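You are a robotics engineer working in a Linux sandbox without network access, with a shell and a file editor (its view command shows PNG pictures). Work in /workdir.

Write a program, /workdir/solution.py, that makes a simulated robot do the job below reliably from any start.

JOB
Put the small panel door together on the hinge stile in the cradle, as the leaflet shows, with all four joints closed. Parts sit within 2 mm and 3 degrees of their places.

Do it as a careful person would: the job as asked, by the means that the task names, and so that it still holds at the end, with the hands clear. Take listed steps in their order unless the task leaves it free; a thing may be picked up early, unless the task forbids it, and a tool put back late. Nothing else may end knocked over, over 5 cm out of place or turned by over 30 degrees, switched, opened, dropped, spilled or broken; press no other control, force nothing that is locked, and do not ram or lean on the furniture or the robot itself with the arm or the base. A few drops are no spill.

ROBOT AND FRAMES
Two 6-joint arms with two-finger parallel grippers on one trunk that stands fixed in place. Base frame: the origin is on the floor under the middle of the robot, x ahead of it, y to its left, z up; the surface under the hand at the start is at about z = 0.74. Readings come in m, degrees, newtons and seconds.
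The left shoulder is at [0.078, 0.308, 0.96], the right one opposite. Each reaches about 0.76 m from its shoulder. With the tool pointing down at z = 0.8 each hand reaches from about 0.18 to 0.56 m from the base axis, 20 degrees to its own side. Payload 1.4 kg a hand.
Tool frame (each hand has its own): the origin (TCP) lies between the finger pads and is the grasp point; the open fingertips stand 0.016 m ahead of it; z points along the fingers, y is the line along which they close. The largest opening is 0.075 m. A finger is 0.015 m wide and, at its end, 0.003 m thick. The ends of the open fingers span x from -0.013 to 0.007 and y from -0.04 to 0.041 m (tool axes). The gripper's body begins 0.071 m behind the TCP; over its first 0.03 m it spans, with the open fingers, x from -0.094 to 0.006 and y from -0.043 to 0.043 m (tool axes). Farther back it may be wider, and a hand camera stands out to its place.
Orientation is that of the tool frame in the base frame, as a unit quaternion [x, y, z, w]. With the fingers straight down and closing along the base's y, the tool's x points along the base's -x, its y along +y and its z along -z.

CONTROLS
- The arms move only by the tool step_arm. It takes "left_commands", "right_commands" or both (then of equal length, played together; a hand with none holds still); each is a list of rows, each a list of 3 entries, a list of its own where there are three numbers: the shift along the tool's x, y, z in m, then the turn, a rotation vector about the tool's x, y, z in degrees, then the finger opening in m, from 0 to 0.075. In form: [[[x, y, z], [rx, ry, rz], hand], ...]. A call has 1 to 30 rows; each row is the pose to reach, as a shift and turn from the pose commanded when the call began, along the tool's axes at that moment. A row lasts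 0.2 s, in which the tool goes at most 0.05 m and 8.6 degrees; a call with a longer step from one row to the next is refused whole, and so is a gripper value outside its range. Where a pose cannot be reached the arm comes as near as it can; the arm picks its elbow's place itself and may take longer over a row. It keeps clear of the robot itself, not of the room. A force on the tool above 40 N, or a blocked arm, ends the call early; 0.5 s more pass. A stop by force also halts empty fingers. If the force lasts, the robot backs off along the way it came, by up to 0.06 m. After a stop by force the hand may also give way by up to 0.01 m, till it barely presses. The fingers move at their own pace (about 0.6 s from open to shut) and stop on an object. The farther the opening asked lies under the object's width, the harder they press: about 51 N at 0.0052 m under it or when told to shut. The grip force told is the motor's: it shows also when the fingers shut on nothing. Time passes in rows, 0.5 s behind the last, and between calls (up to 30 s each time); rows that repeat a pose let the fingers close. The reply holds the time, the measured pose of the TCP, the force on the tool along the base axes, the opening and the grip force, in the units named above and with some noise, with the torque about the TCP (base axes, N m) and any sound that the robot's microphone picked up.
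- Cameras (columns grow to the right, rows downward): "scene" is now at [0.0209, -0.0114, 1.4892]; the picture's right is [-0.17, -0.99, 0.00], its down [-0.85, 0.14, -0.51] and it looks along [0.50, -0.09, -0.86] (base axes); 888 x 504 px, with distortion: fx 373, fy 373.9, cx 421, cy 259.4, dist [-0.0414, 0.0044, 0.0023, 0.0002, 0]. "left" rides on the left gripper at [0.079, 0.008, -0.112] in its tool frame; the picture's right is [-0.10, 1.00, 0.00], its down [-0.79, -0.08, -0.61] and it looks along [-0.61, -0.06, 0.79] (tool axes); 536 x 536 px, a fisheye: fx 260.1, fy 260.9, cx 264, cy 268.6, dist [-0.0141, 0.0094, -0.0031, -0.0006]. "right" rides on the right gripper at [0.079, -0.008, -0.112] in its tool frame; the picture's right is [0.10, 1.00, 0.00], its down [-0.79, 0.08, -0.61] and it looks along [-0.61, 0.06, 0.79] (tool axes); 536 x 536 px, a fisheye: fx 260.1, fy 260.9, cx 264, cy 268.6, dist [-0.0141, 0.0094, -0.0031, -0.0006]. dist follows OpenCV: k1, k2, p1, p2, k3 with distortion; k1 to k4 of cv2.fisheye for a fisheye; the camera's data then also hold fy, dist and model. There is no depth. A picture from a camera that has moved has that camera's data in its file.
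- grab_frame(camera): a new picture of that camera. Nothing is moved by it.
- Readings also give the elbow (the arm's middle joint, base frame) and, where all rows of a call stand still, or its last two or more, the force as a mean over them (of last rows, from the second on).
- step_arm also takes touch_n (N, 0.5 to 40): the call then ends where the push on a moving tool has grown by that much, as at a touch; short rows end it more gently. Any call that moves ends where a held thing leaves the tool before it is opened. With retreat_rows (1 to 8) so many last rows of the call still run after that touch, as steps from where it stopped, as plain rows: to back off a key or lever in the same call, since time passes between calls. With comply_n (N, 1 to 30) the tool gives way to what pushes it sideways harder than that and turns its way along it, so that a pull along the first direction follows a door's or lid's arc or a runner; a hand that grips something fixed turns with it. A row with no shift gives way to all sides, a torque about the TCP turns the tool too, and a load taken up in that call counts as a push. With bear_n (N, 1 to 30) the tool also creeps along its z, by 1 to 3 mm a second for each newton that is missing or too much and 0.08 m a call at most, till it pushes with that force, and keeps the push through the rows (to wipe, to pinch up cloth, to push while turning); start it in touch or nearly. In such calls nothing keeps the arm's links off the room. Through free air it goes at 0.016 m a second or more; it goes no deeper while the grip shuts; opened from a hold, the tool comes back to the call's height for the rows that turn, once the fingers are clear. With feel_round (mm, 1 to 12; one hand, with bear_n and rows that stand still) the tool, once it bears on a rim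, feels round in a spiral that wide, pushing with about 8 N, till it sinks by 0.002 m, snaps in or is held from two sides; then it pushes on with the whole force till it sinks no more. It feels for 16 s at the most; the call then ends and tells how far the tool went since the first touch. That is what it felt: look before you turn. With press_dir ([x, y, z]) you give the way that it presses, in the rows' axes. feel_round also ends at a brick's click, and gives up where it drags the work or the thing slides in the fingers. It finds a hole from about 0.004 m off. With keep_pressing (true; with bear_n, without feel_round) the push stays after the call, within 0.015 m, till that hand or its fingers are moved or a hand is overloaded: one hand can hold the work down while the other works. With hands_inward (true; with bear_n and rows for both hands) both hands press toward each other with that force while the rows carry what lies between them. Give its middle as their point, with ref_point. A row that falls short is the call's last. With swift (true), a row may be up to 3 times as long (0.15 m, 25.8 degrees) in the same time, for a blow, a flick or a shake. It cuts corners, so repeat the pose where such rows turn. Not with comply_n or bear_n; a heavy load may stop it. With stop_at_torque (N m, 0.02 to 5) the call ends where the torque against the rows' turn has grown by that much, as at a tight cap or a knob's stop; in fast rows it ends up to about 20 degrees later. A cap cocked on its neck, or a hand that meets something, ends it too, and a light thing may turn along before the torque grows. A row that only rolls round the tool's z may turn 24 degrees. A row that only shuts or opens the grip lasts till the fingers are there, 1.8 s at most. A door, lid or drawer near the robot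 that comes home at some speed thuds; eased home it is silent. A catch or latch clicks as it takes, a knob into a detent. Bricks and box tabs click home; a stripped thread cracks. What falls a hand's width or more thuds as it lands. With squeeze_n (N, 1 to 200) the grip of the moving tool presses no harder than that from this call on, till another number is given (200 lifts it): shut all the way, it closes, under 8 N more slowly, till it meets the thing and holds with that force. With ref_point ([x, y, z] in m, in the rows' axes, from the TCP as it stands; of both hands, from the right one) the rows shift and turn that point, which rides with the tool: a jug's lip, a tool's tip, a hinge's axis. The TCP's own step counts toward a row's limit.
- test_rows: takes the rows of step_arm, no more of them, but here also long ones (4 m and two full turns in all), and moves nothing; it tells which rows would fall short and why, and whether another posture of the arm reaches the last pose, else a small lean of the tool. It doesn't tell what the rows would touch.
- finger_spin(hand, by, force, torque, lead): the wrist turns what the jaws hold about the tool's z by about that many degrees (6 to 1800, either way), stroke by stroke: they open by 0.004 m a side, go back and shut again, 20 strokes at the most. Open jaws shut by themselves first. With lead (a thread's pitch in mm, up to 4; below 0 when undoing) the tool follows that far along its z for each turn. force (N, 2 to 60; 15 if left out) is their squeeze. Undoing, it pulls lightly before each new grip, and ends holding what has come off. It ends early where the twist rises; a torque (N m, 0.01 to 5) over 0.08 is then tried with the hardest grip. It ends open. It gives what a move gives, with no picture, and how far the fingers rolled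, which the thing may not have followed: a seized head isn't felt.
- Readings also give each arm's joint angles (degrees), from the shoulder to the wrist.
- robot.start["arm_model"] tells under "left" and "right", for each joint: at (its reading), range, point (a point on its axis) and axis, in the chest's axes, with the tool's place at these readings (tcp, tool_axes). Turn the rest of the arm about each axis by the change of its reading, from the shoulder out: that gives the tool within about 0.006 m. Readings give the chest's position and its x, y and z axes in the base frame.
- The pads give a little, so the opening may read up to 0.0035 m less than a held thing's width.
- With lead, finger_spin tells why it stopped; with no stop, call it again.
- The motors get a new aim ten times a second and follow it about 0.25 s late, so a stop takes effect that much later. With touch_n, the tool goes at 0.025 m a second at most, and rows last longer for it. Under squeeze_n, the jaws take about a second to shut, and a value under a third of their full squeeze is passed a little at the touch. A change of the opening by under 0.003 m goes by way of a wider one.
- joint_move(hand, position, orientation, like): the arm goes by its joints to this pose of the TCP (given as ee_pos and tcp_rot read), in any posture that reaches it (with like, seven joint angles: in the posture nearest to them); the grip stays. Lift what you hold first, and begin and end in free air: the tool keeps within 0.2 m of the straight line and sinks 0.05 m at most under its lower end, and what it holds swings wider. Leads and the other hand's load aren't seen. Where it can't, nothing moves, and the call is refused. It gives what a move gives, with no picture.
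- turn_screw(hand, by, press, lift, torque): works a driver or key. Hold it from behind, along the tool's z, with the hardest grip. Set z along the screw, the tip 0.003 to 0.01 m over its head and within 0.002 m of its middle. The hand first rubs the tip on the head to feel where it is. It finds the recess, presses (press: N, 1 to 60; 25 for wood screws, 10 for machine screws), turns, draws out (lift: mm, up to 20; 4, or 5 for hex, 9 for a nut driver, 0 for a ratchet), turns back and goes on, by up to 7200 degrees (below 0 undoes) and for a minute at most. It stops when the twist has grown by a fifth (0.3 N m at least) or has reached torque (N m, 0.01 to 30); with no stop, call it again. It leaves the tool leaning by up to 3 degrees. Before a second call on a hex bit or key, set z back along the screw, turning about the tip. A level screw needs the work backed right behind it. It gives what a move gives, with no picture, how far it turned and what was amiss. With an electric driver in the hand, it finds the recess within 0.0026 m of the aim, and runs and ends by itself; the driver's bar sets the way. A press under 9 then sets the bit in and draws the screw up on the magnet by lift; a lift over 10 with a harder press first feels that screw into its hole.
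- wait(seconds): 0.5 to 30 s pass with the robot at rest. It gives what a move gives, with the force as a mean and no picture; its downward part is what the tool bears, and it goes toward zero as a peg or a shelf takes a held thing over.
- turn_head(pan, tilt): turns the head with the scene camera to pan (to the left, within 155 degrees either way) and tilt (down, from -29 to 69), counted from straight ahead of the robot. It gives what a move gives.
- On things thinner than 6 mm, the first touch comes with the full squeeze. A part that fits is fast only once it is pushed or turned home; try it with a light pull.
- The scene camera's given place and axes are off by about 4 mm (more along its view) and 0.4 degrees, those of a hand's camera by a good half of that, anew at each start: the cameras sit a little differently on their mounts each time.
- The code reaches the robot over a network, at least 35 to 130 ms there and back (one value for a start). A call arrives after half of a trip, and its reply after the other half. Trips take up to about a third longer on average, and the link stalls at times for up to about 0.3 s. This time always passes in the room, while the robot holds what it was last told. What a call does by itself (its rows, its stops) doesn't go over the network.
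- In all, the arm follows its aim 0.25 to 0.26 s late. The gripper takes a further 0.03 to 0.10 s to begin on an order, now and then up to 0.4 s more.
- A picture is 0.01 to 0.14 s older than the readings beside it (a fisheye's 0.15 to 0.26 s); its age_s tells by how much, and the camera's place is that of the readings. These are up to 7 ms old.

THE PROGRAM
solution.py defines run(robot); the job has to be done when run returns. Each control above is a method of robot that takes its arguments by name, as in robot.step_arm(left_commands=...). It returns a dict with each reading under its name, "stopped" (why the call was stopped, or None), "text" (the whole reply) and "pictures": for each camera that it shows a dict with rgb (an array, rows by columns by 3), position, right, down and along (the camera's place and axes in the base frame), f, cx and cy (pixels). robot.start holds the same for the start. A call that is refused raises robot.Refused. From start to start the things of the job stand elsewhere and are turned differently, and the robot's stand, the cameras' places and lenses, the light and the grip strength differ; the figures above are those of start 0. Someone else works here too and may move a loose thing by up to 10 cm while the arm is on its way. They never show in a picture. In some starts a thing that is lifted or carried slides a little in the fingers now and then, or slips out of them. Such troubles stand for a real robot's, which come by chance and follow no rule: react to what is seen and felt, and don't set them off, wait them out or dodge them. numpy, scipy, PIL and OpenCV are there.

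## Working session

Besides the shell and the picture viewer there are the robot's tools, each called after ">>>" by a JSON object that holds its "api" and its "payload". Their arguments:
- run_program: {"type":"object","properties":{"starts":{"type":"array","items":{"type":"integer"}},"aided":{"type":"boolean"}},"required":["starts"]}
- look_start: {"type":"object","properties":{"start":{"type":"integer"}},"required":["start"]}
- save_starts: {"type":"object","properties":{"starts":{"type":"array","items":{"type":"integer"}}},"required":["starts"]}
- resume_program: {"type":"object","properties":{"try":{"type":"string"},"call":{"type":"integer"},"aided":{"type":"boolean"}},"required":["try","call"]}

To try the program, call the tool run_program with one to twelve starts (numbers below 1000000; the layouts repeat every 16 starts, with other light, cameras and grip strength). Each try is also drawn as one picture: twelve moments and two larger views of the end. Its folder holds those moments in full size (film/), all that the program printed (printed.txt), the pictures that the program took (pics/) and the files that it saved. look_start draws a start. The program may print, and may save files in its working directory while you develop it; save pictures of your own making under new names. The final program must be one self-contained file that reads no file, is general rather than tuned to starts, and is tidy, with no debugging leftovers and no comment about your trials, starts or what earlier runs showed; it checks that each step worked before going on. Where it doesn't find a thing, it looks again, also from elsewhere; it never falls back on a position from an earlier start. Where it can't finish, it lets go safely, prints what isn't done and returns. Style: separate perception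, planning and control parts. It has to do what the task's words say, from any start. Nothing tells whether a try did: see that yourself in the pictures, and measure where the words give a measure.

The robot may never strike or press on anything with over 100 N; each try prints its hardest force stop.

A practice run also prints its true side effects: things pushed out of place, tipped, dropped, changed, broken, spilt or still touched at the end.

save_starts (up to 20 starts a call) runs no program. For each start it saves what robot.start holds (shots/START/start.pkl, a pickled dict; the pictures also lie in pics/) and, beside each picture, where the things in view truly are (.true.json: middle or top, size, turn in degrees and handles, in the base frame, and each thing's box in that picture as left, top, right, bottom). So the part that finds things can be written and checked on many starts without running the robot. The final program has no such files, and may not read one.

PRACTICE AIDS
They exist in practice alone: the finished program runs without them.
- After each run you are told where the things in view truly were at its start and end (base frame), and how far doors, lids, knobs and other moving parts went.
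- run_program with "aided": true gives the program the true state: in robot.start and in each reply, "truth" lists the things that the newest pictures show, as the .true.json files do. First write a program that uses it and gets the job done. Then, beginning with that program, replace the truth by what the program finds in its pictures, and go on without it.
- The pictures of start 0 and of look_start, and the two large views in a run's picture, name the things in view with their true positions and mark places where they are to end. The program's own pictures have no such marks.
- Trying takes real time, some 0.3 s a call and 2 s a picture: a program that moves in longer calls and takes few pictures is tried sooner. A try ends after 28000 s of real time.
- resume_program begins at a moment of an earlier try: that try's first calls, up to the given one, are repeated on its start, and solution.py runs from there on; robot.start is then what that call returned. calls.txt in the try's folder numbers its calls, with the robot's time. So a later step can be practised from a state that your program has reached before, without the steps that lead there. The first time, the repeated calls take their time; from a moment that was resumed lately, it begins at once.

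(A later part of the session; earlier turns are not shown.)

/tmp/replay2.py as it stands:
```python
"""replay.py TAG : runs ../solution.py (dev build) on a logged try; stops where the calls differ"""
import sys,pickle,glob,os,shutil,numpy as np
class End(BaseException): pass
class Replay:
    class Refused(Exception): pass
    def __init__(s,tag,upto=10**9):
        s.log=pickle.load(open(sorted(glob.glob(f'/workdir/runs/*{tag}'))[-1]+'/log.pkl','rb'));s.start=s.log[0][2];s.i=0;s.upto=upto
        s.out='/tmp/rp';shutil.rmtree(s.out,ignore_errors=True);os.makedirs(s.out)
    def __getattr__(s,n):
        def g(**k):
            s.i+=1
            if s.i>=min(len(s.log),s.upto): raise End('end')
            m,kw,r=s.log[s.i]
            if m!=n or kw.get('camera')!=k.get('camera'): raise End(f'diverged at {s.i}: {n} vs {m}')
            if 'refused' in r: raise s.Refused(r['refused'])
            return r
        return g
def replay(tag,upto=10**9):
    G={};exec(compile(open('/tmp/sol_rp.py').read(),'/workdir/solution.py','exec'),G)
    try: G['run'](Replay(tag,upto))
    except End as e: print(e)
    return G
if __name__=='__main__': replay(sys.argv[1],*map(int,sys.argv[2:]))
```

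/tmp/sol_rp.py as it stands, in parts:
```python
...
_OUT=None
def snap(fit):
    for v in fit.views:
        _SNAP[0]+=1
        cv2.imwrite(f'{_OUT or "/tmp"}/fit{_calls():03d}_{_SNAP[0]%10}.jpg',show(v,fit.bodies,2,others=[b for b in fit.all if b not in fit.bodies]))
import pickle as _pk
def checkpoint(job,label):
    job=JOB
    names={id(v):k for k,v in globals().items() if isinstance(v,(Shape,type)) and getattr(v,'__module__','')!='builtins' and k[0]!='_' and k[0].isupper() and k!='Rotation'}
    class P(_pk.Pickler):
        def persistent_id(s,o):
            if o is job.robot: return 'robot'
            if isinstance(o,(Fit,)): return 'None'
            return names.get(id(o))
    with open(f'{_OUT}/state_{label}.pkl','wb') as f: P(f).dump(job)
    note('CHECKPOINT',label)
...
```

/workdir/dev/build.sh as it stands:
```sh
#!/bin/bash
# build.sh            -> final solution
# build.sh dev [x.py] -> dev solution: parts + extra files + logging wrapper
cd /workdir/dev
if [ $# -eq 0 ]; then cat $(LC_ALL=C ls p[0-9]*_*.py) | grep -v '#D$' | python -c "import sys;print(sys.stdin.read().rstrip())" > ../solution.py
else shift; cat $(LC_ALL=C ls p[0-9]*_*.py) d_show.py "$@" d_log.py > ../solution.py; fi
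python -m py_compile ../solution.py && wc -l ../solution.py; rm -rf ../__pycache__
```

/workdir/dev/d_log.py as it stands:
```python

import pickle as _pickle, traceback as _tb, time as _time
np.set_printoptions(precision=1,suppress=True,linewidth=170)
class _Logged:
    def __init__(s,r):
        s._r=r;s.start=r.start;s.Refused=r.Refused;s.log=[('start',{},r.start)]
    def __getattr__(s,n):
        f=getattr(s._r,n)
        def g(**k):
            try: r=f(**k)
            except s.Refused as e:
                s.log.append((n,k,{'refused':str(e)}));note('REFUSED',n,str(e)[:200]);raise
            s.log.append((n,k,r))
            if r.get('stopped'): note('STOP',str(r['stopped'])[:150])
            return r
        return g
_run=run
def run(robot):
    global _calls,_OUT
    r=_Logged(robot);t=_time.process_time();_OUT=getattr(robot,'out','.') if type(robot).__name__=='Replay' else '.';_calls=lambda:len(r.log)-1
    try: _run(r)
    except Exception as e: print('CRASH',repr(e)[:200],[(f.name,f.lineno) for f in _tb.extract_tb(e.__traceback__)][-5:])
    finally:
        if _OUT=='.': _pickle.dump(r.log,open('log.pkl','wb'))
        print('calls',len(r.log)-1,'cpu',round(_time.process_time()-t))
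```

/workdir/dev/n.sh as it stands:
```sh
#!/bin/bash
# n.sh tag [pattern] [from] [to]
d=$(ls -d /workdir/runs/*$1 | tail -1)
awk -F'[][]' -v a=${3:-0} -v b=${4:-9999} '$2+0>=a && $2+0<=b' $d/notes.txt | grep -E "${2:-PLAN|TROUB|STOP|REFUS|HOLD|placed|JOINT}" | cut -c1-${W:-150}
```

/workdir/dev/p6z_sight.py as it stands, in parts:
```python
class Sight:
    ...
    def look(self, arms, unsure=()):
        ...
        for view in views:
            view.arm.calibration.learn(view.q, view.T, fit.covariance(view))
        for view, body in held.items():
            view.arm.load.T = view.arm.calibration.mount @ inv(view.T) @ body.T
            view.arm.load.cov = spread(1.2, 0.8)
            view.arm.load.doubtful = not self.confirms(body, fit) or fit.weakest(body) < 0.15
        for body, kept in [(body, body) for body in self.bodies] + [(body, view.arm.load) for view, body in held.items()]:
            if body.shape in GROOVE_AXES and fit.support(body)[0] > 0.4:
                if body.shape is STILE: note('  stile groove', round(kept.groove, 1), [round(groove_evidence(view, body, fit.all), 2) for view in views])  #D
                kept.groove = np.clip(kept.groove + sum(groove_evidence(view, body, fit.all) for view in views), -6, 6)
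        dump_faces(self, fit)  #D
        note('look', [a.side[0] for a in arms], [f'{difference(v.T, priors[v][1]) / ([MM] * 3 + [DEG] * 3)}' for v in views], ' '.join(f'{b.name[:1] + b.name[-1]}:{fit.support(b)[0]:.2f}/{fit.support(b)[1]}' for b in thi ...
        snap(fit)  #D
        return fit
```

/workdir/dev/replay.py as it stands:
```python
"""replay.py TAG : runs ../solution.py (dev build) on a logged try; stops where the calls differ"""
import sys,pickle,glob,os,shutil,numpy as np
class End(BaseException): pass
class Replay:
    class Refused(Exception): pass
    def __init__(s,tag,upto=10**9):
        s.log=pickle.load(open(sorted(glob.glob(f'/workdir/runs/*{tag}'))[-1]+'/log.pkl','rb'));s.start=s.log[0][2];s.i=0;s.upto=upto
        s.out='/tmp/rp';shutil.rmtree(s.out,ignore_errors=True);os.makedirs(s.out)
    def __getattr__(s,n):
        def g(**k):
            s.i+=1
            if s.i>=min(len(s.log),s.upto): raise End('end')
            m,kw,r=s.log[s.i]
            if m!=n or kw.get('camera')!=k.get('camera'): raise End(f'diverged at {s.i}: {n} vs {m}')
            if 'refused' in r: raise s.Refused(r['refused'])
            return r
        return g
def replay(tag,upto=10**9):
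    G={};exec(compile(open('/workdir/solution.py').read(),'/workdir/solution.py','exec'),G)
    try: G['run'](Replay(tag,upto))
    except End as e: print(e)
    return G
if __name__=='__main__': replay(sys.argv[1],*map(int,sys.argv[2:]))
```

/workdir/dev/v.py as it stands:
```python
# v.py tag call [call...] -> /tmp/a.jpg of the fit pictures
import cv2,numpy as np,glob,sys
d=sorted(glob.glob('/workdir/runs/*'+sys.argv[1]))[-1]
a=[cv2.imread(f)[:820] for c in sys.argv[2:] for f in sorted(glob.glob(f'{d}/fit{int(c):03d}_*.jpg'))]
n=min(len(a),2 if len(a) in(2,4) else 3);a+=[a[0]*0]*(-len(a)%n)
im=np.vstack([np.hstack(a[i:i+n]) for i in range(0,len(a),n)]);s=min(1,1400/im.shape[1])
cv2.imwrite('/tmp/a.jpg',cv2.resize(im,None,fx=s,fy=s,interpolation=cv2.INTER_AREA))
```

```bash
cd /workdir/dev; sed -i 's/^def checkpoint(job,label):/def checkpoint(job,label):\n    return/; s/^def snap(fit):/def snap(fit):\n    return/' /tmp/sol_rp.py; (OMP_NUM_THREADS=1 nohup python /tmp/replay2.py 023_start88 865 > /tmp/rp.txt 2>&1 &); ./build.sh; grep -nE "#|note\(|checkpoint|dbg|globals|snap|dump" ../solution.py | grep -v "# ====" | cut -c1-170; awk 'length>160' ../solution.py | wc -l; python -m pyflakes ../solution.py 2>&1 | head
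```

```text
2396 ../solution.py
18:# Geometry
118:# The parts and their shapes
239:         PANEL: [pose(None, 0.055 * UP)], STILE: [pose(None, 0.1325 * UP)]}  # Places in the door, in the cradle's frame.
240:GROOVE_AXES = {RAIL: np.eye(3), STILE: rot(EY * np.pi / 2)}  # x points out of the grooved face, z runs along the groove.
314:# The robot's build: kinematics and outline
437:# Perception: pictures, and fitting shapes to them
759:# Perception: where the hands truly are
837:# Perception: finding things on the bench
1149:# Planning: clearance and paths
1319:# Planning: how to hold a part and bring it to its place
1666:    TILTS = (0, -20, -32, -39, -43)  # Tilted farther, the fingers touch with their smooth backs instead of their pads.
1670:        self.size = np.array([37, 57, 15 if self.part.shape is RAIL else 1])  # The longer parts don't turn under two fingertips.
1777:# Control: moving the arms
1788:        self._note(robot.start)
1791:    def _note(self, reply):
1820:            self._note(self.robot.joint_move(hand=self.side, position=T[:3, 3].tolist(),
1843:            self._note(reply)
1896:# Control: looking, taking, sliding and fitting
2175:# The job
1
python3.13: No module named pyflakes
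```

>>> {"api": "run_program", "payload": {"starts": [104,98]}}

```text
start 104: the program ran to its end; ended at 952 s after 385 calls; force stops 0; side effects: none; picture: runs/025_start104/film.png
truly, at the start (base frame, m): door rail middle [0.581, 0.143, 0.749], turned -140.0 degrees; door rail middle [0.57, 0.166, 0.768], turned -43.0 degrees; plywood panel middle [0.465, -0.202, 0.81], turned -74.0 degrees; plain stile middle [0.388, -0.224, 0.78], turned -74.0 degrees; brass door pull middle [-0.011, -0.633, 0.754], turned -40.0 degrees; panel rest middle [0.427, -0.213, 0.755], turned -74.0 degrees
truly, at the end (base frame, m): door rail middle [0.712, 0.076, 0.852], turned -135.0 degrees; door rail middle [0.546, -0.09, 0.852], turned 45.0 degrees; plywood panel middle [0.63, -0.006, 0.851], turned -135.0 degrees; plain stile middle [0.629, -0.007, 0.929], turned -135.0 degrees; brass door pull middle [-0.011, -0.633, 0.754], turned -40.0 degrees; panel rest middle [0.426, -0.213, 0.755], turned -74.0 degrees; cardboard tray left inner wall middle [-0.097, -0.733, 0.741], turned to 0.0 degrees (shut 90.0, open 0.0)
truly, parts that move: cardboard tray left inner wall turns from 90 (shut) to 0 (open) degrees: 0 at the start, 0 to 0 on the way, 0 at the end
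Setback: the panel is not where it was.
The door is together and its joints are closed.

start 98: the program ran to its end; ended at 942 s after 387 calls; force stops 0; side effects: none; picture: runs/025_start98/film.png
truly, at the start (base frame, m): door rail middle [0.385, -0.033, 0.749], turned -155.0 degrees; door rail middle [0.383, 0.143, 0.749], turned 64.0 degrees; plywood panel middle [0.507, -0.312, 0.81], turned -5.0 degrees; plain stile middle [0.5, -0.392, 0.78], turned -5.0 degrees; hinge stile middle [0.5, -0.06, 0.774], turned -90.0 degrees; rail rest middle [0.49, 0.23, 0.755], turned -90.0 degrees; panel rest middle [0.504, -0.352, 0.755], turned -5.0 degrees
truly, at the end (base frame, m): door rail middle [0.5, 0.057, 0.852], turned -90.0 degrees; door rail middle [0.5, -0.178, 0.852], turned 90.0 degrees; plywood panel middle [0.5, -0.061, 0.851], turned 90.0 degrees; plain stile middle [0.5, -0.06, 0.929], turned 90.0 degrees; panel rest middle [0.504, -0.352, 0.755], turned -5.0 degrees
The door is together and its joints are closed.
```

```bash
cd /workdir/dev; cat /tmp/rp.txt; grep -E "stile groove|PLAN stile|TROUB" /tmp/rp/notes.txt | sed 's/np.float64//g; s/stile groove//' | cut -c1-90 | awk '/PLAN|TROUB/{print "\n"$0; next} {printf "%s ", $0}' | cut -c1-700
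```

```text
Setback: the stile has slipped out of the right hand.
Setback: the stile does not go in.
Setback: the right arm cannot reach.
Setback: the stile has slipped out of the right hand.
Setback: the right arm cannot reach.
calls 864 cpu 396
end
[13]    0.0 [0.0] [21]    0.0 [(0.86)] [24]    0.9 [(0.06)] [27]    0.9 [(0.29)] [43]    1.2 [0.0] [47]    1.2 [0.0] [50]    1.2 [0.0] [56]    1.2 [0.0] [61]    1.2 [0.0] [64]    1.2 [0.0] [70]    1.2 [0.0] [77]    1.2 [(0.15), 0.0] [81]    1.4 [0.0, 0.0] [85]    1.4 [0.0, 0.0] [88]    1.4 [0.0, 0.0] [92]    1.4 [0.0, 0.0] [95]    1.4 [0.0, 0.0] [99]    1.4 [0.0, 0.0] [102]    1.4 [0.0, 0.0] [106]    1.4 [0.0, 0.0] [111]    1.4 [(0.08), 0.0] [118]    1.4 [0.0] [121]    1.4 [0.0] [124]    1.4 [0.0] [127]    1.4 [0.0] [192]    1.4 [(0.6)] [195]    2.0 [(0.13)] [198]    2.2 [(0.12)] [201]    2.3 [(0.09)] [206]    2.4 [(0.19)] [210]    2.6 [(0.48)] [215]    3.0 [0.0] [218]    3.0 [0.0] [221]    
[296] PLAN stile -1.3 take r w19/47 at[ 0  0 15] tilt0; lay [ 0.5 -0.3]
[301]    3.0 [(1.0)] [304]    4.0 [(1.0)] [307]    5.0 [(0.22)] [312]    5.3 [(0.17)] [316]    5.4 [(0.19)] [319]    5.6 [(0.19)] [323]    5.8 [(0.66)] 
[325] PLAN stile -0.4 take r w19/47 at[28  0 12] tilt53; fit r x0.0 z[-8  0 -6] short 0
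[330]    6.0 [(1.0)] [333]    6.0 [(1.0)] [336]    6.0 [(1.0)] [339]    6.0 [0.0] [342]    6.0 [0.0] 
[343] TROUBLE the stile has slipped out of the right hand

[349] PLAN stile -9.0 take r w45/73 at[ 5 12  0] tilt37; lay [ 0.4 -0.1]
[354]    0.0 [0.0] [357]    0.0 [0.0] [360]    0.0 [0.0] [363]    0.0 [0.0] [368]    0.0 [0.0] [370]    0.0 [0.0] [374]    0.0 [0.0] 
[376] PLAN stile -1.5 take l w45/73 at[ 0 11  0] tilt0; HAND [0.4 0.1 0.9] to w19 at[-73  
[381]    0.0 [0.0] [384]    0.0 [0.0] [387]    0.0 [0.0] [390]    0.0 [0.0] [395]    0.0 [0.0] [400]    0.0 [0.0] [402]    0.0 [0.0] [404]    0.0 [0.0] [407]    0.0 [0.0] [413]    0.0 [0.0] [421]    0.0 [0.0, 0.0] [425]    0.0 [0.0, 0.0] [428]    0.0 [0.0, 0.0] [431]    0.0 [0.0, 0.0] [435]    0.0 [0.0, 0.0] [439]    0.0 [0.0, 0.0] [442]    0.0 [0.0, 0.0] [446]    0.0 [0.0, 0.0] [450]    0.0 [0.0, 0.0] [454]    0.0 [0.0, 0.0] [457]    0.0 [0.0, 0.0] [461]    0.0 [0.0, 0.0] [464]    0.0 [0.0, 0.0] [468]    0.0 [0.0, 0.0] [472]    0.0 [0.0, 0.0] [475]    0.0 [0.0, 0.0] [479]    0.0 [0.0, 0.0] [483]    0.0 [0.0, 0.0] [487]    0.0 [0.0, 0.0] [490]    0.0 [0.0, 0.0] [494]    0.0 [0.0, 0.0] [497] 
[589] TROUBLE the stile does not go in
[594]    0.0 [0.0] [603]    0.0 [0.0, 0.0] [607]    0.0 [0.0, 0.0] [610]    0.0 [0.0, 0.0] [614]    0.0 [0.0, 0.0] [618]    0.0 [0.0, 0.0] [621]    0.0 [0.0, 0.0] [624]    0.0 [0.0, 0.0] [628]    0.0 [0.0, 0.0] [632]    0.0 [0.0, 0.0] [635]    0.0 [0.0, 0.0] [639]    0.0 [0.0, 0.0] [642]    0.0 [0.0, 0.0] [646]    0.0 [0.0, 0.0] [650]    0.0 [0.0, 0.0] [653]    0.0 [0.0, 0.0] [657]    0.0 [0.0, 0.0] [660]    0.0 [0.0, 0.0] [664]    0.0 [0.0, 0.0] [668]    0.0 [0.0, 0.0] [671]    0.0 [0.0, 0.0] [675]    0.0 [0.0, 0.0] [679]    0.0 [0.0, 0.0] [683]    0.0 [0.0, 0.0] [686]    0.0 [0.0, 0.0] [690]    0.0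 [0.0, 0.0] [693]    0.0 [0.0, 0.0] [697]    0.0 [0.0, 0.0] [700]    0.0 [0.0, 0.0] [703]    
[703] TROUBLE the right arm cannot reach
[708]    0.0 [0.0] [714]    0.0 [0.0] 
[715] TROUBLE the stile has slipped out of the right hand
[724]    0.0 [(-1.1)] [727]    -1.1 [(-1.41)] 
[727] PLAN stile -1.6 take r w19/47 at[-137    0   21] tilt38; fit r x0.0 z[-6  0 -8] shor
[732]    0.0 [(-1.18)] [735]    -1.2 [(-1.77)] [737]    -2.9 [(-2.0)] [740]    -4.9 [0.0] [747]    -4.9 [0.0, 0.0] [751]    -4.9 [0.0, 0.0] [755]    -4.9 [0.0, 0.0] [759]    -4.9 [0.0, 0.0] [763]    -4.9 [0.0, 0.0] [766]    -4.9 [0.0, 0.0] [770]    -4.9 [0.0, 0.0] [774]    -4.9 [0.0, 0.0] [777]    -4.9 [0.0, 0.0] [781]    -4.9 [0.0, 0.0] [785]    -4.9 [0.0, 0.0] [789]    -4.9 [0.0, 0.0] [792]    -4.9 [0.0, 0.0] [796]    -4.9 [0.0, 0.0] [799]    -4.9 [0.0, 0.0] [803]    -4.9 [0.0, 0.0] [806]    -4.9 [0.0, 0.0] [810]    -4.9 [0.0, 0.0] [814]    -4.9 [0.0, 0.0] [817]    -4.9 [0.0, 0.0] [821]    -4.9 [0.0, 0.0] 
[822] TROUBLE the right arm cannot reach
[827]    -4.9 [0.0] [833]    -4.9 [0.0] [835]    -4.9 [0.0] [839]    -4.9 [(-2.0)] 
[841] PLAN stile -1.3 take r w19/47 at[-93   0  14] tilt37; fit r x0.0 z[-6  0 -8] short 0
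[846]    -6.0 [(-2.0)] [849]    -6.0 [(-2.0)] [852]    -6.0 [(-2.0)] [854]    -6.0 [(-2.0)] [857]    -6.0 [0.0] [864]    -6.0 [0.0, 0.0] 
```

```bash
cd /workdir/dev; sed -i "/stile groove/d" p6z_sight.py; ./build.sh dev; df -h /workdir | tail -1; du -sh ../runs
```

```text
2538 ../solution.py
/dev/vda        252G   16G   66G  20% /
15G	../runs
```

>>> {"api": "run_program", "payload": {"starts": [97,99,100,101,103,105,106,120,108,110], "aided": true}}

```text
start 97: the program ran to its end; ended at 910 s after 340 calls; force stops 0; side effects: none; picture: runs/026_start97/film.png
truly, at the start (base frame, m): door rail middle [0.545, 0.22, 0.782], turned -16.0 degrees; door rail middle [0.438, 0.007, 0.749], turned -20.0 degrees; plywood panel middle [0.544, -0.199, 0.81], turned -6.0 degrees; plain stile middle [0.535, -0.278, 0.78], turned -6.0 degrees; hinge stile middle [0.55, 0.039, 0.774], turned -90.0 degrees; rail rest middle [0.54, 0.33, 0.755], turned -90.0 degrees; panel rest middle [0.54, -0.238, 0.755], turned -6.0 degrees
truly, at the end (base frame, m): door rail middle [0.55, 0.158, 0.852], turned -90.0 degrees; door rail middle [0.55, -0.077, 0.852], turned 90.0 degrees; plywood panel middle [0.55, 0.04, 0.851], turned 90.0 degrees; plain stile middle [0.55, 0.04, 0.929], turned 90.0 degrees; rail rest middle [0.54, 0.33, 0.755], turned -90.0 degrees
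The door is together and its joints are closed.
calls 340 cpu 207

start 99: the program ran to its end; ended at 896 s after 336 calls; force stops 0; side effects: none; picture: runs/026_start99/film.png
truly, at the start (base frame, m): door rail middle [0.444, 0.265, 0.749], turned 42.0 degrees; door rail middle [0.618, 0.142, 0.817], turned 143.0 degrees; plywood panel middle [0.482, -0.287, 0.81], turned 7.0 degrees; plain stile middle [0.493, -0.366, 0.78], turned 7.0 degrees; panel rest middle [0.488, -0.326, 0.755], turned 7.0 degrees; hinge stile middle [0.55, -0.01, 0.774], turned -90.0 degrees; rail rest middle [0.577, 0.269, 0.755], turned -91.0 degrees
truly, at the end (base frame, m): door rail middle [0.55, -0.128, 0.852], turned 90.0 degrees; door rail middle [0.55, 0.107, 0.852], turned -90.0 degrees; plywood panel middle [0.55, -0.011, 0.851], turned 90.0 degrees; plain stile middle [0.55, -0.011, 0.929], turned 90.0 degrees; panel rest middle [0.488, -0.326, 0.755], turned 7.0 degrees
The door is together and its joints are closed.
calls 336 cpu 201

start 100: the program ran to its end; ended at 1084 s after 396 calls; force stops 0; side effects: none; picture: runs/026_start100/film.png
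truly, at the start (base frame, m): door rail middle [0.68, -0.057, 0.749], turned -164.0 degrees; door rail middle [0.556, 0.144, 0.749], turned -101.0 degrees; plywood panel middle [0.516, -0.325, 0.81], turned -14.0 degrees; plain stile middle [0.496, -0.403, 0.78], turned -14.0 degrees; hinge stile middle [0.55, -0.06, 0.774], turned -90.0 degrees; rail rest middle [0.54, 0.23, 0.755], turned -90.0 degrees; panel rest middle [0.506, -0.364, 0.755], turned -14.0 degrees
truly, at the end (base frame, m): door rail middle [0.55, -0.178, 0.852], turned 90.0 degrees; door rail middle [0.55, 0.057, 0.852], turned -90.0 degrees; plywood panel middle [0.55, -0.06, 0.851], turned -90.0 degrees; plain stile middle [0.55, -0.06, 0.929], turned 90.0 degrees; panel rest middle [0.506, -0.362, 0.755], turned -16.0 degrees
Setback: the rail 2 is not where it was.
The door is together and its joints are closed.
calls 396 cpu 226

start 101: the program ran to its end; ended at 781 s after 303 calls; force stops 0; side effects: none; picture: runs/026_start101/film.png
truly, at the start (base frame, m): door rail middle [0.48, 0.299, 0.749], turned 85.0 degrees; door rail middle [0.34, 0.187, 0.749], turned 172.0 degrees; plywood panel middle [0.584, -0.18, 0.81], turned -10.0 degrees; plain stile middle [0.571, -0.259, 0.78], turned -10.0 degrees; hinge stile middle [0.5, 0.09, 0.774], turned -90.0 degrees; panel rest middle [0.578, -0.22, 0.755], turned -10.0 degrees; rail rest middle [0.49, 0.38, 0.755], turned -90.0 degrees
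truly, at the end (base frame, m): door rail middle [0.5, -0.027, 0.852], turned 90.0 degrees; door rail middle [0.5, 0.208, 0.852], turned -90.0 degrees; plywood panel middle [0.5, 0.091, 0.851], turned 90.0 degrees; plain stile middle [0.5, 0.09, 0.929], turned 90.0 degrees; rail rest middle [0.49, 0.38, 0.755], turned -90.0 degrees
The door is together and its joints are closed.
calls 303 cpu 168

start 103: the program ran to its end; ended at 908 s after 340 calls; force stops 0; side effects: none; picture: runs/026_start103/film.png
truly, at the start (base frame, m): door rail middle [0.382, 0.115, 0.749], turned 53.0 degrees; door rail middle [0.661, 0.22, 0.749], turned 169.0 degrees; plywood panel middle [0.453, -0.293, 0.81], turned -24.0 degrees; plain stile middle [0.421, -0.367, 0.78], turned -24.0 degrees; panel rest middle [0.437, -0.33, 0.755], turned -24.0 degrees; rail rest middle [0.49, 0.23, 0.755], turned -90.0 degrees
truly, at the end (base frame, m): door rail middle [0.5, 0.057, 0.852], turned -90.0 degrees; door rail middle [0.5, -0.178, 0.852], turned 90.0 degrees; plywood panel middle [0.5, -0.061, 0.851], turned -90.0 degrees; plain stile middle [0.5, -0.061, 0.929], turned 90.0 degrees; panel rest middle [0.437, -0.33, 0.755], turned -24.0 degrees
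Setback: the rail 1 was lost from sight.
The door is together and its joints are closed.
calls 340 cpu 214

start 105: the program ran to its end; ended at 813 s after 311 calls; force stops 0; side effects: none; picture: runs/026_start105/film.png
truly, at the start (base frame, m): door rail middle [0.732, 0.352, 0.749], turned -160.0 degrees; door rail middle [0.445, 0.149, 0.749], turned 15.0 degrees; plywood panel middle [0.466, -0.186, 0.81], turned 5.0 degrees; plain stile middle [0.473, -0.266, 0.78], turned 5.0 degrees; rail rest middle [0.473, 0.313, 0.755], turned -78.0 degrees; hinge stile middle [0.55, 0.04, 0.774], turned -90.0 degrees; panel rest middle [0.47, -0.226, 0.755], turned 5.0 degrees
truly, at the end (base frame, m): door rail middle [0.55, -0.078, 0.852], turned 90.0 degrees; door rail middle [0.55, 0.157, 0.852], turned -90.0 degrees; plywood panel middle [0.55, 0.04, 0.851], turned -90.0 degrees; plain stile middle [0.55, 0.04, 0.929], turned 90.0 degrees; rail rest middle [0.473, 0.313, 0.755], turned -78.0 degrees; panel rest middle [0.469, -0.225, 0.755], turned 4.0 degrees
The door is together and its joints are closed.
calls 311 cpu 175

start 106: the program ran to its end; ended at 1413 s after 526 calls; force stops 0; side effects: none; picture: runs/026_start106/film.png
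truly, at the start (base frame, m): door rail middle [0.604, 0.14, 0.762], turned 67.0 degrees; door rail middle [0.373, -0.05, 0.749], turned -128.0 degrees; plywood panel middle [0.522, -0.281, 0.81], turned -22.0 degrees; plain stile middle [0.492, -0.355, 0.78], turned -22.0 degrees; hinge stile middle [0.5, -0.01, 0.774], turned -90.0 degrees; panel rest middle [0.507, -0.318, 0.755], turned -22.0 degrees; rail rest middle [0.534, 0.3, 0.755], turned -87.0 degrees
truly, at the end (base frame, m): door rail middle [0.5, 0.108, 0.852], turned -90.0 degrees; door rail middle [0.5, -0.127, 0.852], turned 90.0 degrees; plywood panel middle [0.5, -0.01, 0.851], turned 90.0 degrees; plain stile middle [0.5, -0.01, 0.929], turned 90.0 degrees; panel rest middle [0.507, -0.318, 0.755], turned -22.0 degrees
The door is together and its joints are closed.
calls 526 cpu 360

start 120: the program ran to its end; ended at 131 s after 66 calls; force stops 0; side effects: none; picture: runs/026_start120/film.png
truly, at the start (base frame, m): door rail middle [0.581, 0.143, 0.749], turned -140.0 degrees; door rail middle [0.57, 0.166, 0.768], turned -43.0 degrees; plywood panel middle [0.465, -0.202, 0.81], turned -74.0 degrees; plain stile middle [0.388, -0.224, 0.78], turned -74.0 degrees; panel rest middle [0.427, -0.213, 0.755], turned -74.0 degrees; hinge stile middle [0.629, -0.007, 0.774], turned -135.0 degrees
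truly, at the end (base frame, m): door rail middle [0.581, 0.143, 0.749], turned -140.0 degrees; door rail middle [0.57, 0.166, 0.768], turned -43.0 degrees; plywood panel middle [0.465, -0.202, 0.81], turned -74.0 degrees; plain stile middle [0.388, -0.224, 0.78], turned -74.0 degrees; brass door pull middle [-0.011, -0.633, 0.754], turned -40.0 degrees; panel rest middle [0.427, -0.213, 0.755], turned -74.0 degrees; cardboard tray left inner wall middle [-0.097, -0.733, 0.741], turned to 0.0 degrees (shut 90.0, open 0.0)
truly, parts that move: cardboard tray left inner wall turns from 90 (shut) to 0 (open) degrees: 0 at the start, 0 to 0 on the way, 0 at the end
Setback: there is no place to look from.
Setback: there is no place to look from.
Setback: there is no place to look from.
Setback: there is no place to look from.
Setback: there is no place to look from.
Setback: there is no place to look from.
Setback: there is no place to look from.
Setback: there is no place to look from.
The door is not finished; not in place: rail 1, rail 2, panel, stile.
calls 66 cpu 25

start 108: the program ran to its end; ended at 1252 s after 465 calls; force stops 0; side effects: none; picture: runs/026_start108/film.png
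truly, at the start (base frame, m): door rail middle [0.46, 0.025, 0.749], turned 152.0 degrees; door rail middle [0.67, -0.09, 0.774], turned 99.0 degrees; plywood panel middle [0.51, -0.36, 0.81], turned 28.0 degrees; plain stile middle [0.548, -0.43, 0.78], turned 28.0 degrees; rail rest middle [0.59, 0.23, 0.755], turned -90.0 degrees; panel rest middle [0.529, -0.395, 0.755], turned 28.0 degrees
truly, at the end (base frame, m): door rail middle [0.6, -0.178, 0.852], turned 90.0 degrees; door rail middle [0.603, 0.138, 0.802], turned 87.0 degrees; plywood panel middle [0.6, -0.061, 0.851], turned 90.0 degrees; plain stile middle [0.6, -0.061, 0.929], turned 90.0 degrees; panel rest middle [0.528, -0.393, 0.755], turned 28.0 degrees
Setback: the rail 2 is not where it was.
The door is together and its joints are closed.
calls 465 cpu 242

start 110: the program ran to its end; ended at 859 s after 349 calls; force stops 0; side effects: none; picture: runs/026_start110/film.png
truly, at the start (base frame, m): door rail middle [0.4, 0.299, 0.762], turned 29.0 degrees; door rail middle [0.384, 0.207, 0.749], turned 8.0 degrees; plywood panel middle [0.434, -0.19, 0.81], turned 12.0 degrees; plain stile middle [0.45, -0.268, 0.78], turned 12.0 degrees; hinge stile middle [0.5, 0.09, 0.774], turned -90.0 degrees; panel rest middle [0.442, -0.229, 0.755], turned 12.0 degrees; rail rest middle [0.49, 0.38, 0.755], turned -90.0 degrees
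truly, at the end (base frame, m): door rail middle [0.5, 0.207, 0.852], turned -90.0 degrees; door rail middle [0.5, -0.028, 0.852], turned 90.0 degrees; plywood panel middle [0.5, 0.091, 0.851], turned 90.0 degrees; plain stile middle [0.5, 0.09, 0.929], turned 90.0 degrees; rail rest middle [0.49, 0.38, 0.755], turned -90.0 degrees; panel rest middle [0.442, -0.229, 0.755], turned 12.0 degrees
The door is together and its joints are closed.
calls 349 cpu 180
```

```bash
cd /workdir/dev; W=190 ./n.sh 026_start108 "PLAN|TROUB|STOP|REFUS|HOLD|placed|JOINT|groove|stock|discover|in hand|AGAIN"; echo; W=190 ./n.sh 026_start120 . 0 30
```

```text
[6] stock 
[6] discover cradle ([0.7, 0.73, 210.0, 1.51], array([606.2, -61.2, 797.4]), array([-0. , -0.1, 10. ]))
[6] discover leaflet ([0.87, 0.52, 153.0, 1.46], array([ 798.4, -133.5,  783.8]), array([-0.1, -5.1,  8.6]))
[6] discover panel rest ([0.46, 0.67, 159.0, 1.21], array([ 534. , -398.5,  755.4]), array([ 0., -0., 10.]))
[6] discover rail rest ([0.98, 0.81, 65.0, 1.87], array([597.2, 230.7, 755.1]), array([ 0. , -0.1, 10. ]))
[6] discover rail 1 ([1.01, 0.67, 54.0, 1.76], array([465.4,  24.3, 749.5]), array([ 0., 10.,  0.]))
[6] discover rail 2 ([0.53, 0.51, 29.0, 1.03], array([678.9, -93.3, 770.1]), array([-0.4,  9.3,  3.6]))
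[37] discover rail 1 ([0.13, 0.49, 299.0, 0.69], array([465.3, 112.1, 750.6]), array([-0., 10.,  0.]))
[47] groove rail 1 3.0 true 1.0
[55] discover rail 2 ([0.61, 0.46, 242.0, 1.07], array([676.7, -91.9, 773.7]), array([-0.7,  9.1,  4. ]))
[63] groove rail 2 3.0 true 1.0
[63] PLAN rail 2 -1.6 take r w45/73 at[ 0 -2  8] tilt52; HAND [0.5 0.  1.1] to w45 at[  0   5 -47]; fit l x-0.1 z[ 0 10  0] short 0
[73] TROUBLE the rail 2 is not where it was
[79] stock panel rest:1.00 panel:1.00 stile:0.99 rail rest:1.00 rail 1:1.00 rail 2:1.00
[79] groove rail 1 3.4 true 1.0
[86] discover rail 2 ([0.63, 0.5, 257.0, 1.14], array([676.4, -91.1, 773.4]), array([-0.7,  9.1,  4. ]))
[94] groove rail 2 2.0 true 1.0
[94] PLAN rail 2 -1.9 take r w45/73 at[ 0 -2  8] tilt52; HAND [ 0.5 -0.1  0.9] to w45 at[  0   5 -47]; fit l x-0.1 z[ 0 10  0] short 0
[112] in hand [ 0.   0.  -0.   0.3  0.  -0.1] est-true [3.  2.8 0. ] tilt 65
[169] placed [-0.3  0.1  0.2 -0.3  0.1  0.2] est-true [0.5 1.3 0.2] tilt 180
[172] stock panel rest:1.00 panel:1.00 stile:1.00 rail rest:1.00 rail 1:1.00 rail 2:1.00
[172] groove rail 1 3.9 true 1.0
[172] PLAN rail 1 -0.6 take l w45/73 at[  0 -11 -16] tilt1; fit l x0.1 z[ 0 10  0] short 0
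[188] in hand [ 1.2  2.8 -1.6 -0.1  0.1 -0.4] est-true [-0.7 -2.2  4.4] tilt 90
[238] placed [0.2 0.1 0.9 0.2 0.1 0.9] est-true [-0.4 -0.2  0.9] tilt 0
[242] stock panel rest:1.00 panel:1.00 stile:1.00 rail rest:1.00 rail 2:1.00 rail 1:1.00
[242] PLAN panel -2.2 take r w6/34 at[-1  0 17] tilt8; HAND [ 0.6 -0.   1. ] to w6 at[ 55   0 -46]; fit l x-0.0 z[10  0 -1] short 40
[260] in hand [-2.6 -1.3  0.4  0.4 -0.7  0.5] est-true [ 0.3  1.5 16.3] tilt 1
[354]   AGAIN
[384] placed [-0.  0.  0. -0.  0.  0.] est-true [-0.  0.  1.] tilt 180
[387] stock panel rest:1.00 stile:1.00 rail rest:1.00 rail 2:0.26 rail 1:0.99 panel:1.00
[387] discover rail 2 ([0.67, 0.62, 28.0, 1.16], array([637. , 138.7, 772.8]), array([0.1, 9.3, 3.7]))
[387] groove stile 3.0 true est-true [ 0.2 -3.   0.7] tilt 180 zup 1.0
[387] PLAN stile -1.7 take r w19/47 at[-88   0   1] tilt1; HAND [0.6 0.  1.1] to w19 at[96  0  9]; fit l x-0.0 z[10  0 -3] short 0
[405] in hand [ 0.3 -0.4  0.6  0.6  0.1  0.9] est-true [ 2.6 -0.6 -0.6] tilt 179
[458] placed [ 0.2  0.8 -1.   0.2  0.5  1.5] est-true [-0.1  0.7  0.7] tilt 179
[461] stock panel rest:1.00 rail rest:1.00 rail 1:1.00 panel:1.00 rail 2:0.99 stile:1.00
[464] JOINTS [-1.3  1.3] (np.float64(0.5589948049832422), np.int64(193)) est-true [-0.   1.3  0.5] tilt 179

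[6] stock 
[6] discover cradle ([0.57, 0.61, 167.0, 1.27], array([627.1, -16.2, 797. ]), array([ 0.,  0., 10.]))
[6] discover leaflet ([0.85, 0.63, 121.0, 1.57], array([793.8, -76.1, 783. ]), array([ 0.1, -5.1,  8.6]))
[6] discover panel rest ([0.67, 0.76, 119.0, 1.51], array([ 422.9, -222.2,  755.1]), array([ 0. , -0.1, 10. ]))
[6] discover rail rest ([0.96, 0.86, 62.0, 1.9], array([826.3, 196. , 755. ]), array([-0., -0., 10.]))
[6] discover rail 1 ([0.93, 0.55, 39.0, 1.57], array([579.7, 135.8, 749.5]), array([ 0., 10.,  0.]))
[6] discover rail 2 ([0.36, 0.95, 2.0, 1.39], array([1122.1,    8. ,  762.5]), array([10., -0.,  0.]))
[9] look ['r'] ['[-9.6 -6.4  2.1  0.7 -1.5 -1.4]'] ce:0.61/322 pt:0.75/61 pl:0.82/63 rt:0.83/54 r1:0.51/76
[12] look ['r'] ['[ 0.4 -4.1  1.3  0.2 -0.1  0.2]'] ce:0.60/265 pt:0.58/91 pl:0.52/60 se:0.78/19 rt:0.79/45 r1:0.31/35
[15] look ['r'] ['[-1.6  2.  -0.1  0.2 -0.1  0.1]'] ce:0.57/329 pt:0.69/64 pl:0.70/109 se:0.82/3 rt:0.81/50 r1:0.55/75
[20] look ['l'] ['[-3.4  1.  -4.9  4.1  1.6 -3. ]'] ce:0.60/305 pt:0.67/38 pl:0.78/83 rt:0.79/39 r1:0.50/77
[23] look ['l'] ['[ 2.6  0.3 -0.7 -0.2 -0.2  0.2]'] ce:0.63/281 pt:0.50/59 pl:0.57/55 se:0.74/41 rt:0.80/46 r1:0.40/82 r2:0.06/12
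[26] look ['l'] ['[ 2.2  0.6 -0.6  0.5  0.4 -0.3]'] ce:0.54/426 pt:0.74/61 pl:0.81/103 rt:0.80/64 r1:0.52/65
[26] groove rail 1 3.7 true 1.0
[26] TROUBLE there is no place to look from
```

View /workdir/runs/026_start108/film.png

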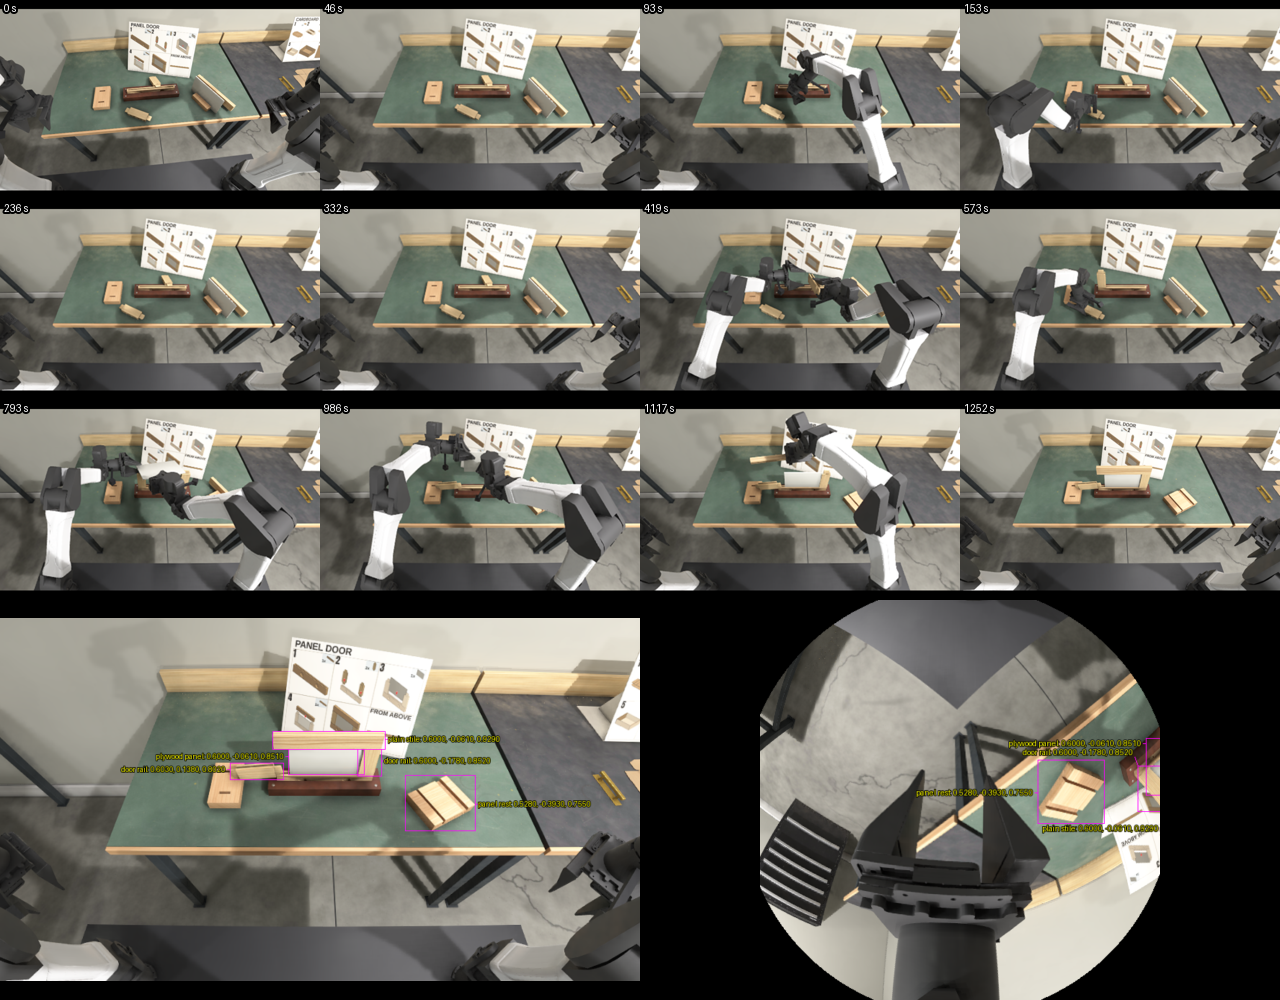

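```bash
cd /workdir/dev; W=210 ./n.sh 026_start108 "feet|station|jigg|AGAIN|watcher|settle|look" 283 384 | sed -E "s/look .*'\] /look /; s/ F \[[^]]*\]//" | cut -c1-150
```

```text
[285]   settle [  0.5  -8.9   0.7 -14.9  -4.2   5. ] 12.0mm 1.90 bias [ 0.6 -1.7 -0.5  0.5 -1.2 -0.1]
[288]   settle [-0.8  5.8  3.2 12.2 -3.2 -0.7] 12.3mm 2.17 bias [ -1.2  -5.9  -4.  -11.   -0.3  -1.8]
[288] watcher [ -32.2 -189.3   33.7] own [-1.  0.  0.]
[290] look ce:0.57/131 pt:0.71/53 se:0.64/73 r2:0.67/110 r1:0.67/184 pl:0.28/188
[290]     feet [  6.1  -4.4 194.8   6.1  -4.  191.7] tilt [ 0.2  0.9 -0.1] est-true [ 1.   2.  -5.7] tilt 179
[291]   settle [-1.2  4.5  1.3 -3.  -0.5  0.2] 5.0mm 0.31 bias [  0.8  -9.3  -0.9 -11.6  -5.7   3.9]
[294] look ce:0.55/136 pt:0.69/58 se:0.65/70 r2:0.63/127 r1:0.66/198 pl:0.29/229
[294]     feet [  2.3   2.6 148.7   2.3   3.8 149.5] tilt [-0.6 -0.2 -0.4] est-true [0.  0.5 1.1] tilt 179
[298] look ce:0.56/142 pt:0.59/60 se:0.69/70 r2:0.61/140 r1:0.65/176 pl:0.29/232
[298]     feet [  0.6   0.6 143.2   0.6   1.6 143.4] tilt [-0.1 -0.  -0.3] est-true [1.6 0.  1.3] tilt 179
[302] look ce:0.57/136 pt:0.66/56 se:0.67/70 r2:0.61/135 r1:0.65/202 pl:0.30/231
[302]     feet [ -0.6   1.3 145.4  -0.6   0.5 145.4] tilt [-0.2  0.   0.2] est-true [-0.6  0.7  1.4] tilt 179
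[306] look ce:0.56/141 pt:0.59/61 se:0.66/71 r2:0.61/138 r1:0.64/186 pl:0.29/231
[306]     feet [ -1.6   1.  144.   -1.6   2.  143.7] tilt [ 0.   0.1 -0.3] est-true [-1.5  0.6  0.9] tilt 179
[306]   station [131. 131.]
[309] look ce:0.58/138 pt:0.69/32 se:0.67/68 r2:0.60/157 r1:0.66/169 pl:0.34/228
[309]     feet [ -0.1   1.  128.8  -0.1   0.4 129.3] tilt [ 0.1 -0.2  0.2] est-true [-0.3  0.8  1.1] tilt 180
[309]   station [126. 122.]
[312] look ce:0.59/138 pt:0.68/37 se:0.67/67 r2:0.60/168 r1:0.62/154 pl:0.33/222
[312]     feet [ -1.8  -1.2 121.4  -1.9  -0.8 116.7] tilt [ 0.9  1.4 -0.1] est-true [-0.4  1.   2. ] tilt 179
[312]   station [120. 112.]
[315] look ce:0.58/140 pt:0.70/27 se:0.72/65 r2:0.61/168 r1:0.62/144 pl:0.36/215
[315]     feet [ -0.    0.2 115.   -0.2   1.3 106.6] tilt [ 0.3  2.4 -0.3] est-true [-0.5  2.1 -2.2] tilt 178
[315]   station [110. 108.]
[318] look ce:0.58/139 pt:0.40/2 se:0.70/54 r2:0.55/163 r1:0.65/117 pl:0.31/196
[318]     feet [  0.3  -1.7 104.7   0.3  -1.  101.5] tilt [ 0.7  0.9 -0.2] est-true [-0.7 -0.6  0.1] tilt 179
[318]   station [60. 60.]
[321] look ce:0.55/149 se:0.62/44 r2:0.62/102 r1:0.59/63 pl:0.42/142
[321]     feet [ 1.7 -2.3 57.4  1.7 -1.9 57.3] tilt [ 0.6  0.  -0.1] est-true [-0.3  0.6  2.3] tilt 180
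[321]   station [40. 40.]
[324] look ce:0.56/151 se:0.73/47 r2:0.53/113 r1:0.44/79 pl:0.45/128
[324]     feet [ 2.1  1.4 46.6  2.  -0.6 50. ] tilt [-1.1 -1.   0.5] est-true [-0.   0.2  2.3] tilt 179
[325]   jiggled 0 [ 0.3  0.1 45.6  0.3  0.4 48.9]
[328] look ce:0.57/150 se:0.65/47 r2:0.53/115 r1:0.43/88 pl:0.38/171
[328]     feet [ 0.7  2.  46.4  0.7  0.9 48.8] tilt [-0.4 -0.7  0.3] est-true [1.  0.1 1.6] tilt 179
[329]   jiggled 1 [-0.4 -0.1 45.6 -0.4  1.9 47.2]
[332] look ce:0.56/152 se:0.61/45 r2:0.54/115 r1:0.44/81 pl:0.36/181
[332]     feet [ 1.2  2.1 46.3  1.2  0.1 48.3] tilt [-0.1 -0.6  0.6] est-true [0.6 0.  2.3] tilt 180
[335] look ce:0.56/148 pt:0.73/6 se:0.62/40 r2:0.51/116 r1:0.52/68 pl:0.37/180
[335]     feet [-0.3  1.4 46.7 -0.3  0.6 49.2] tilt [-0.1 -0.7  0.2] est-true [-1.1  1.9  2.9] tilt 179
[336]   jiggled 2 [ 0.2  0.1 45.   0.2  0.6 47.1]
[339] look ce:0.57/148 pt:0.78/6 se:0.70/40 r2:0.52/114 r1:0.56/64 pl:0.35/180
[339]     feet [ 0.2  1.7 46.1  0.2 -0.7 48.7] tilt [ 0.2 -0.8  0.7] est-true [-1.6  1.7  2.4] tilt 179
[340]   jiggled 3 [-0.3 -0.2 44.4 -0.3 -0.4 46.4]
[343] look ce:0.56/151 pt:0.73/6 se:0.69/40 r2:0.52/113 r1:0.55/67 pl:0.41/140
[343]     feet [ 1.6  0.7 45.6  1.5 -2.8 48.2] tilt [-0.2 -0.7  1. ] est-true [-0.3  0.7  1.9] tilt 179
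[344]   jiggled 4 [ 0.4 -1.1 45.   0.4 -1.6 47.6]
[347] look ce:0.55/149 pt:0.71/7 se:0.62/37 r2:0.50/118 r1:0.54/65 pl:0.35/179
[347]     feet [ 1.8  0.9 45.7  1.8 -3.3 48.8] tilt [-0.  -0.9  1.2] est-true [-1.2  1.8  2.2] tilt 179
[350] look ce:0.56/144 pt:0.68/9 se:0.71/34 r2:0.53/115 r1:0.57/65 pl:0.44/127
[350]     feet [ 1.5 -0.3 46.2  1.4 -2.3 47.9] tilt [-1.  -0.5  0.6] est-true [-0.1  1.6  1. ] tilt 178
[351]   jiggled 5 [ 0.9  0.8 44.   0.9 -0.4 47.1]
[354] look ce:0.56/147 pt:0.77/7 se:0.65/37 r2:0.51/117 r1:0.56/66 pl:0.42/132
[354]     feet [ 0.8  0.1 46.1  0.8 -2.7 47.7] tilt [-0.4 -0.5  0.8] est-true [-0.7  1.2  1.9] tilt 178
[354]   AGAIN
[358] look ce:0.57/136 pt:0.73/57 se:0.66/69 r2:0.04/140 r1:0.66/187 pl:0.30/229
[358]     feet [ -1.4  -5.1 141.7  -1.4  -1.9 136.9] tilt [-0.7  1.4 -0.9] est-true [ 0.1 -0.2  3.3] tilt 179
[361] look ce:0.58/132 pt:0.71/45 se:0.68/71 r2:0.01/125 r1:0.65/203 pl:0.29/227
[361]     feet [ -0.9  -0.3 146.2  -0.9   0.2 145.8] tilt [ 0.2  0.1 -0.1] est-true [0.2 0.2 2. ] tilt 180
[361]   station [131. 131.]
[364] look ce:0.57/137 pt:0.69/25 se:0.61/65 r2:0.00/149 r1:0.62/179 pl:0.32/220
[364]     feet [ -0.2  -0.4 126.5  -0.2  -0.1 127.5] tilt [ 0.3 -0.3 -0.1] est-true [-0.5  0.1  2. ] tilt 179
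[364]   station [126. 122.]
[367] look ce:0.57/139 pt:0.68/26 se:0.71/67 r2:0.00/148 r1:0.64/174 pl:0.32/226
[367]     feet [ -1.2   1.  128.2  -1.2   2.  124.8] tilt [-0.1  1.  -0.3] est-true [-0.1  0.4  2.5] tilt 179
[367]   station [120. 112.]
[370] look ce:0.58/141 pt:0.70/21 se:0.67/64 r2:0.01/181 r1:0.63/165 pl:0.34/226
[370]     feet [  0.7   0.  121.1   0.5  -0.2 113.5] tilt [0.1 2.2 0.1] est-true [-0.1 -0.   2.2] tilt 178
[370]   station [110. 108.]
[373] look ce:0.56/145 pt:0.57/1 se:0.67/55 r2:0.03/162 r1:0.59/136 pl:0.31/197
[373]     feet [  2.   -1.  103.5   2.   -1.2 101. ] tilt [0.3 0.7 0.1] est-true [-1.2  0.3  3.3] tilt 180
[373]   station [60. 60.]
[376] look ce:0.56/152 pt:0.55/2 se:0.71/55 r2:0.01/124 r1:0.61/81 pl:0.38/149
[376]     feet [ 0.9 -0.8 62.3  0.9 -0.8 62.8] tilt [-0.1 -0.1 -0. ] est-true [-1.3 -0.9  3.6] tilt 179
[376]   station [40. 40.]
[379] look ce:0.54/158 pt:0.80/1 se:0.64/54 r2:0.01/98 r1:0.44/89 pl:0.47/112
[379]     feet [ 0.1 -0.3 35.6  0.1  0.1 36.4] tilt [ 0.3 -0.2 -0.1] est-true [-0.1  0.2  2. ] tilt 180
[384] look ce:0.46/68 pt:0.51/21 se:0.65/55 r2:0.00/182 r1:0.45/112 pl:0.13/67
```

```bash
cd /workdir/dev; python v.py 026_start108 324 354 358
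```

```text
(no output)
```

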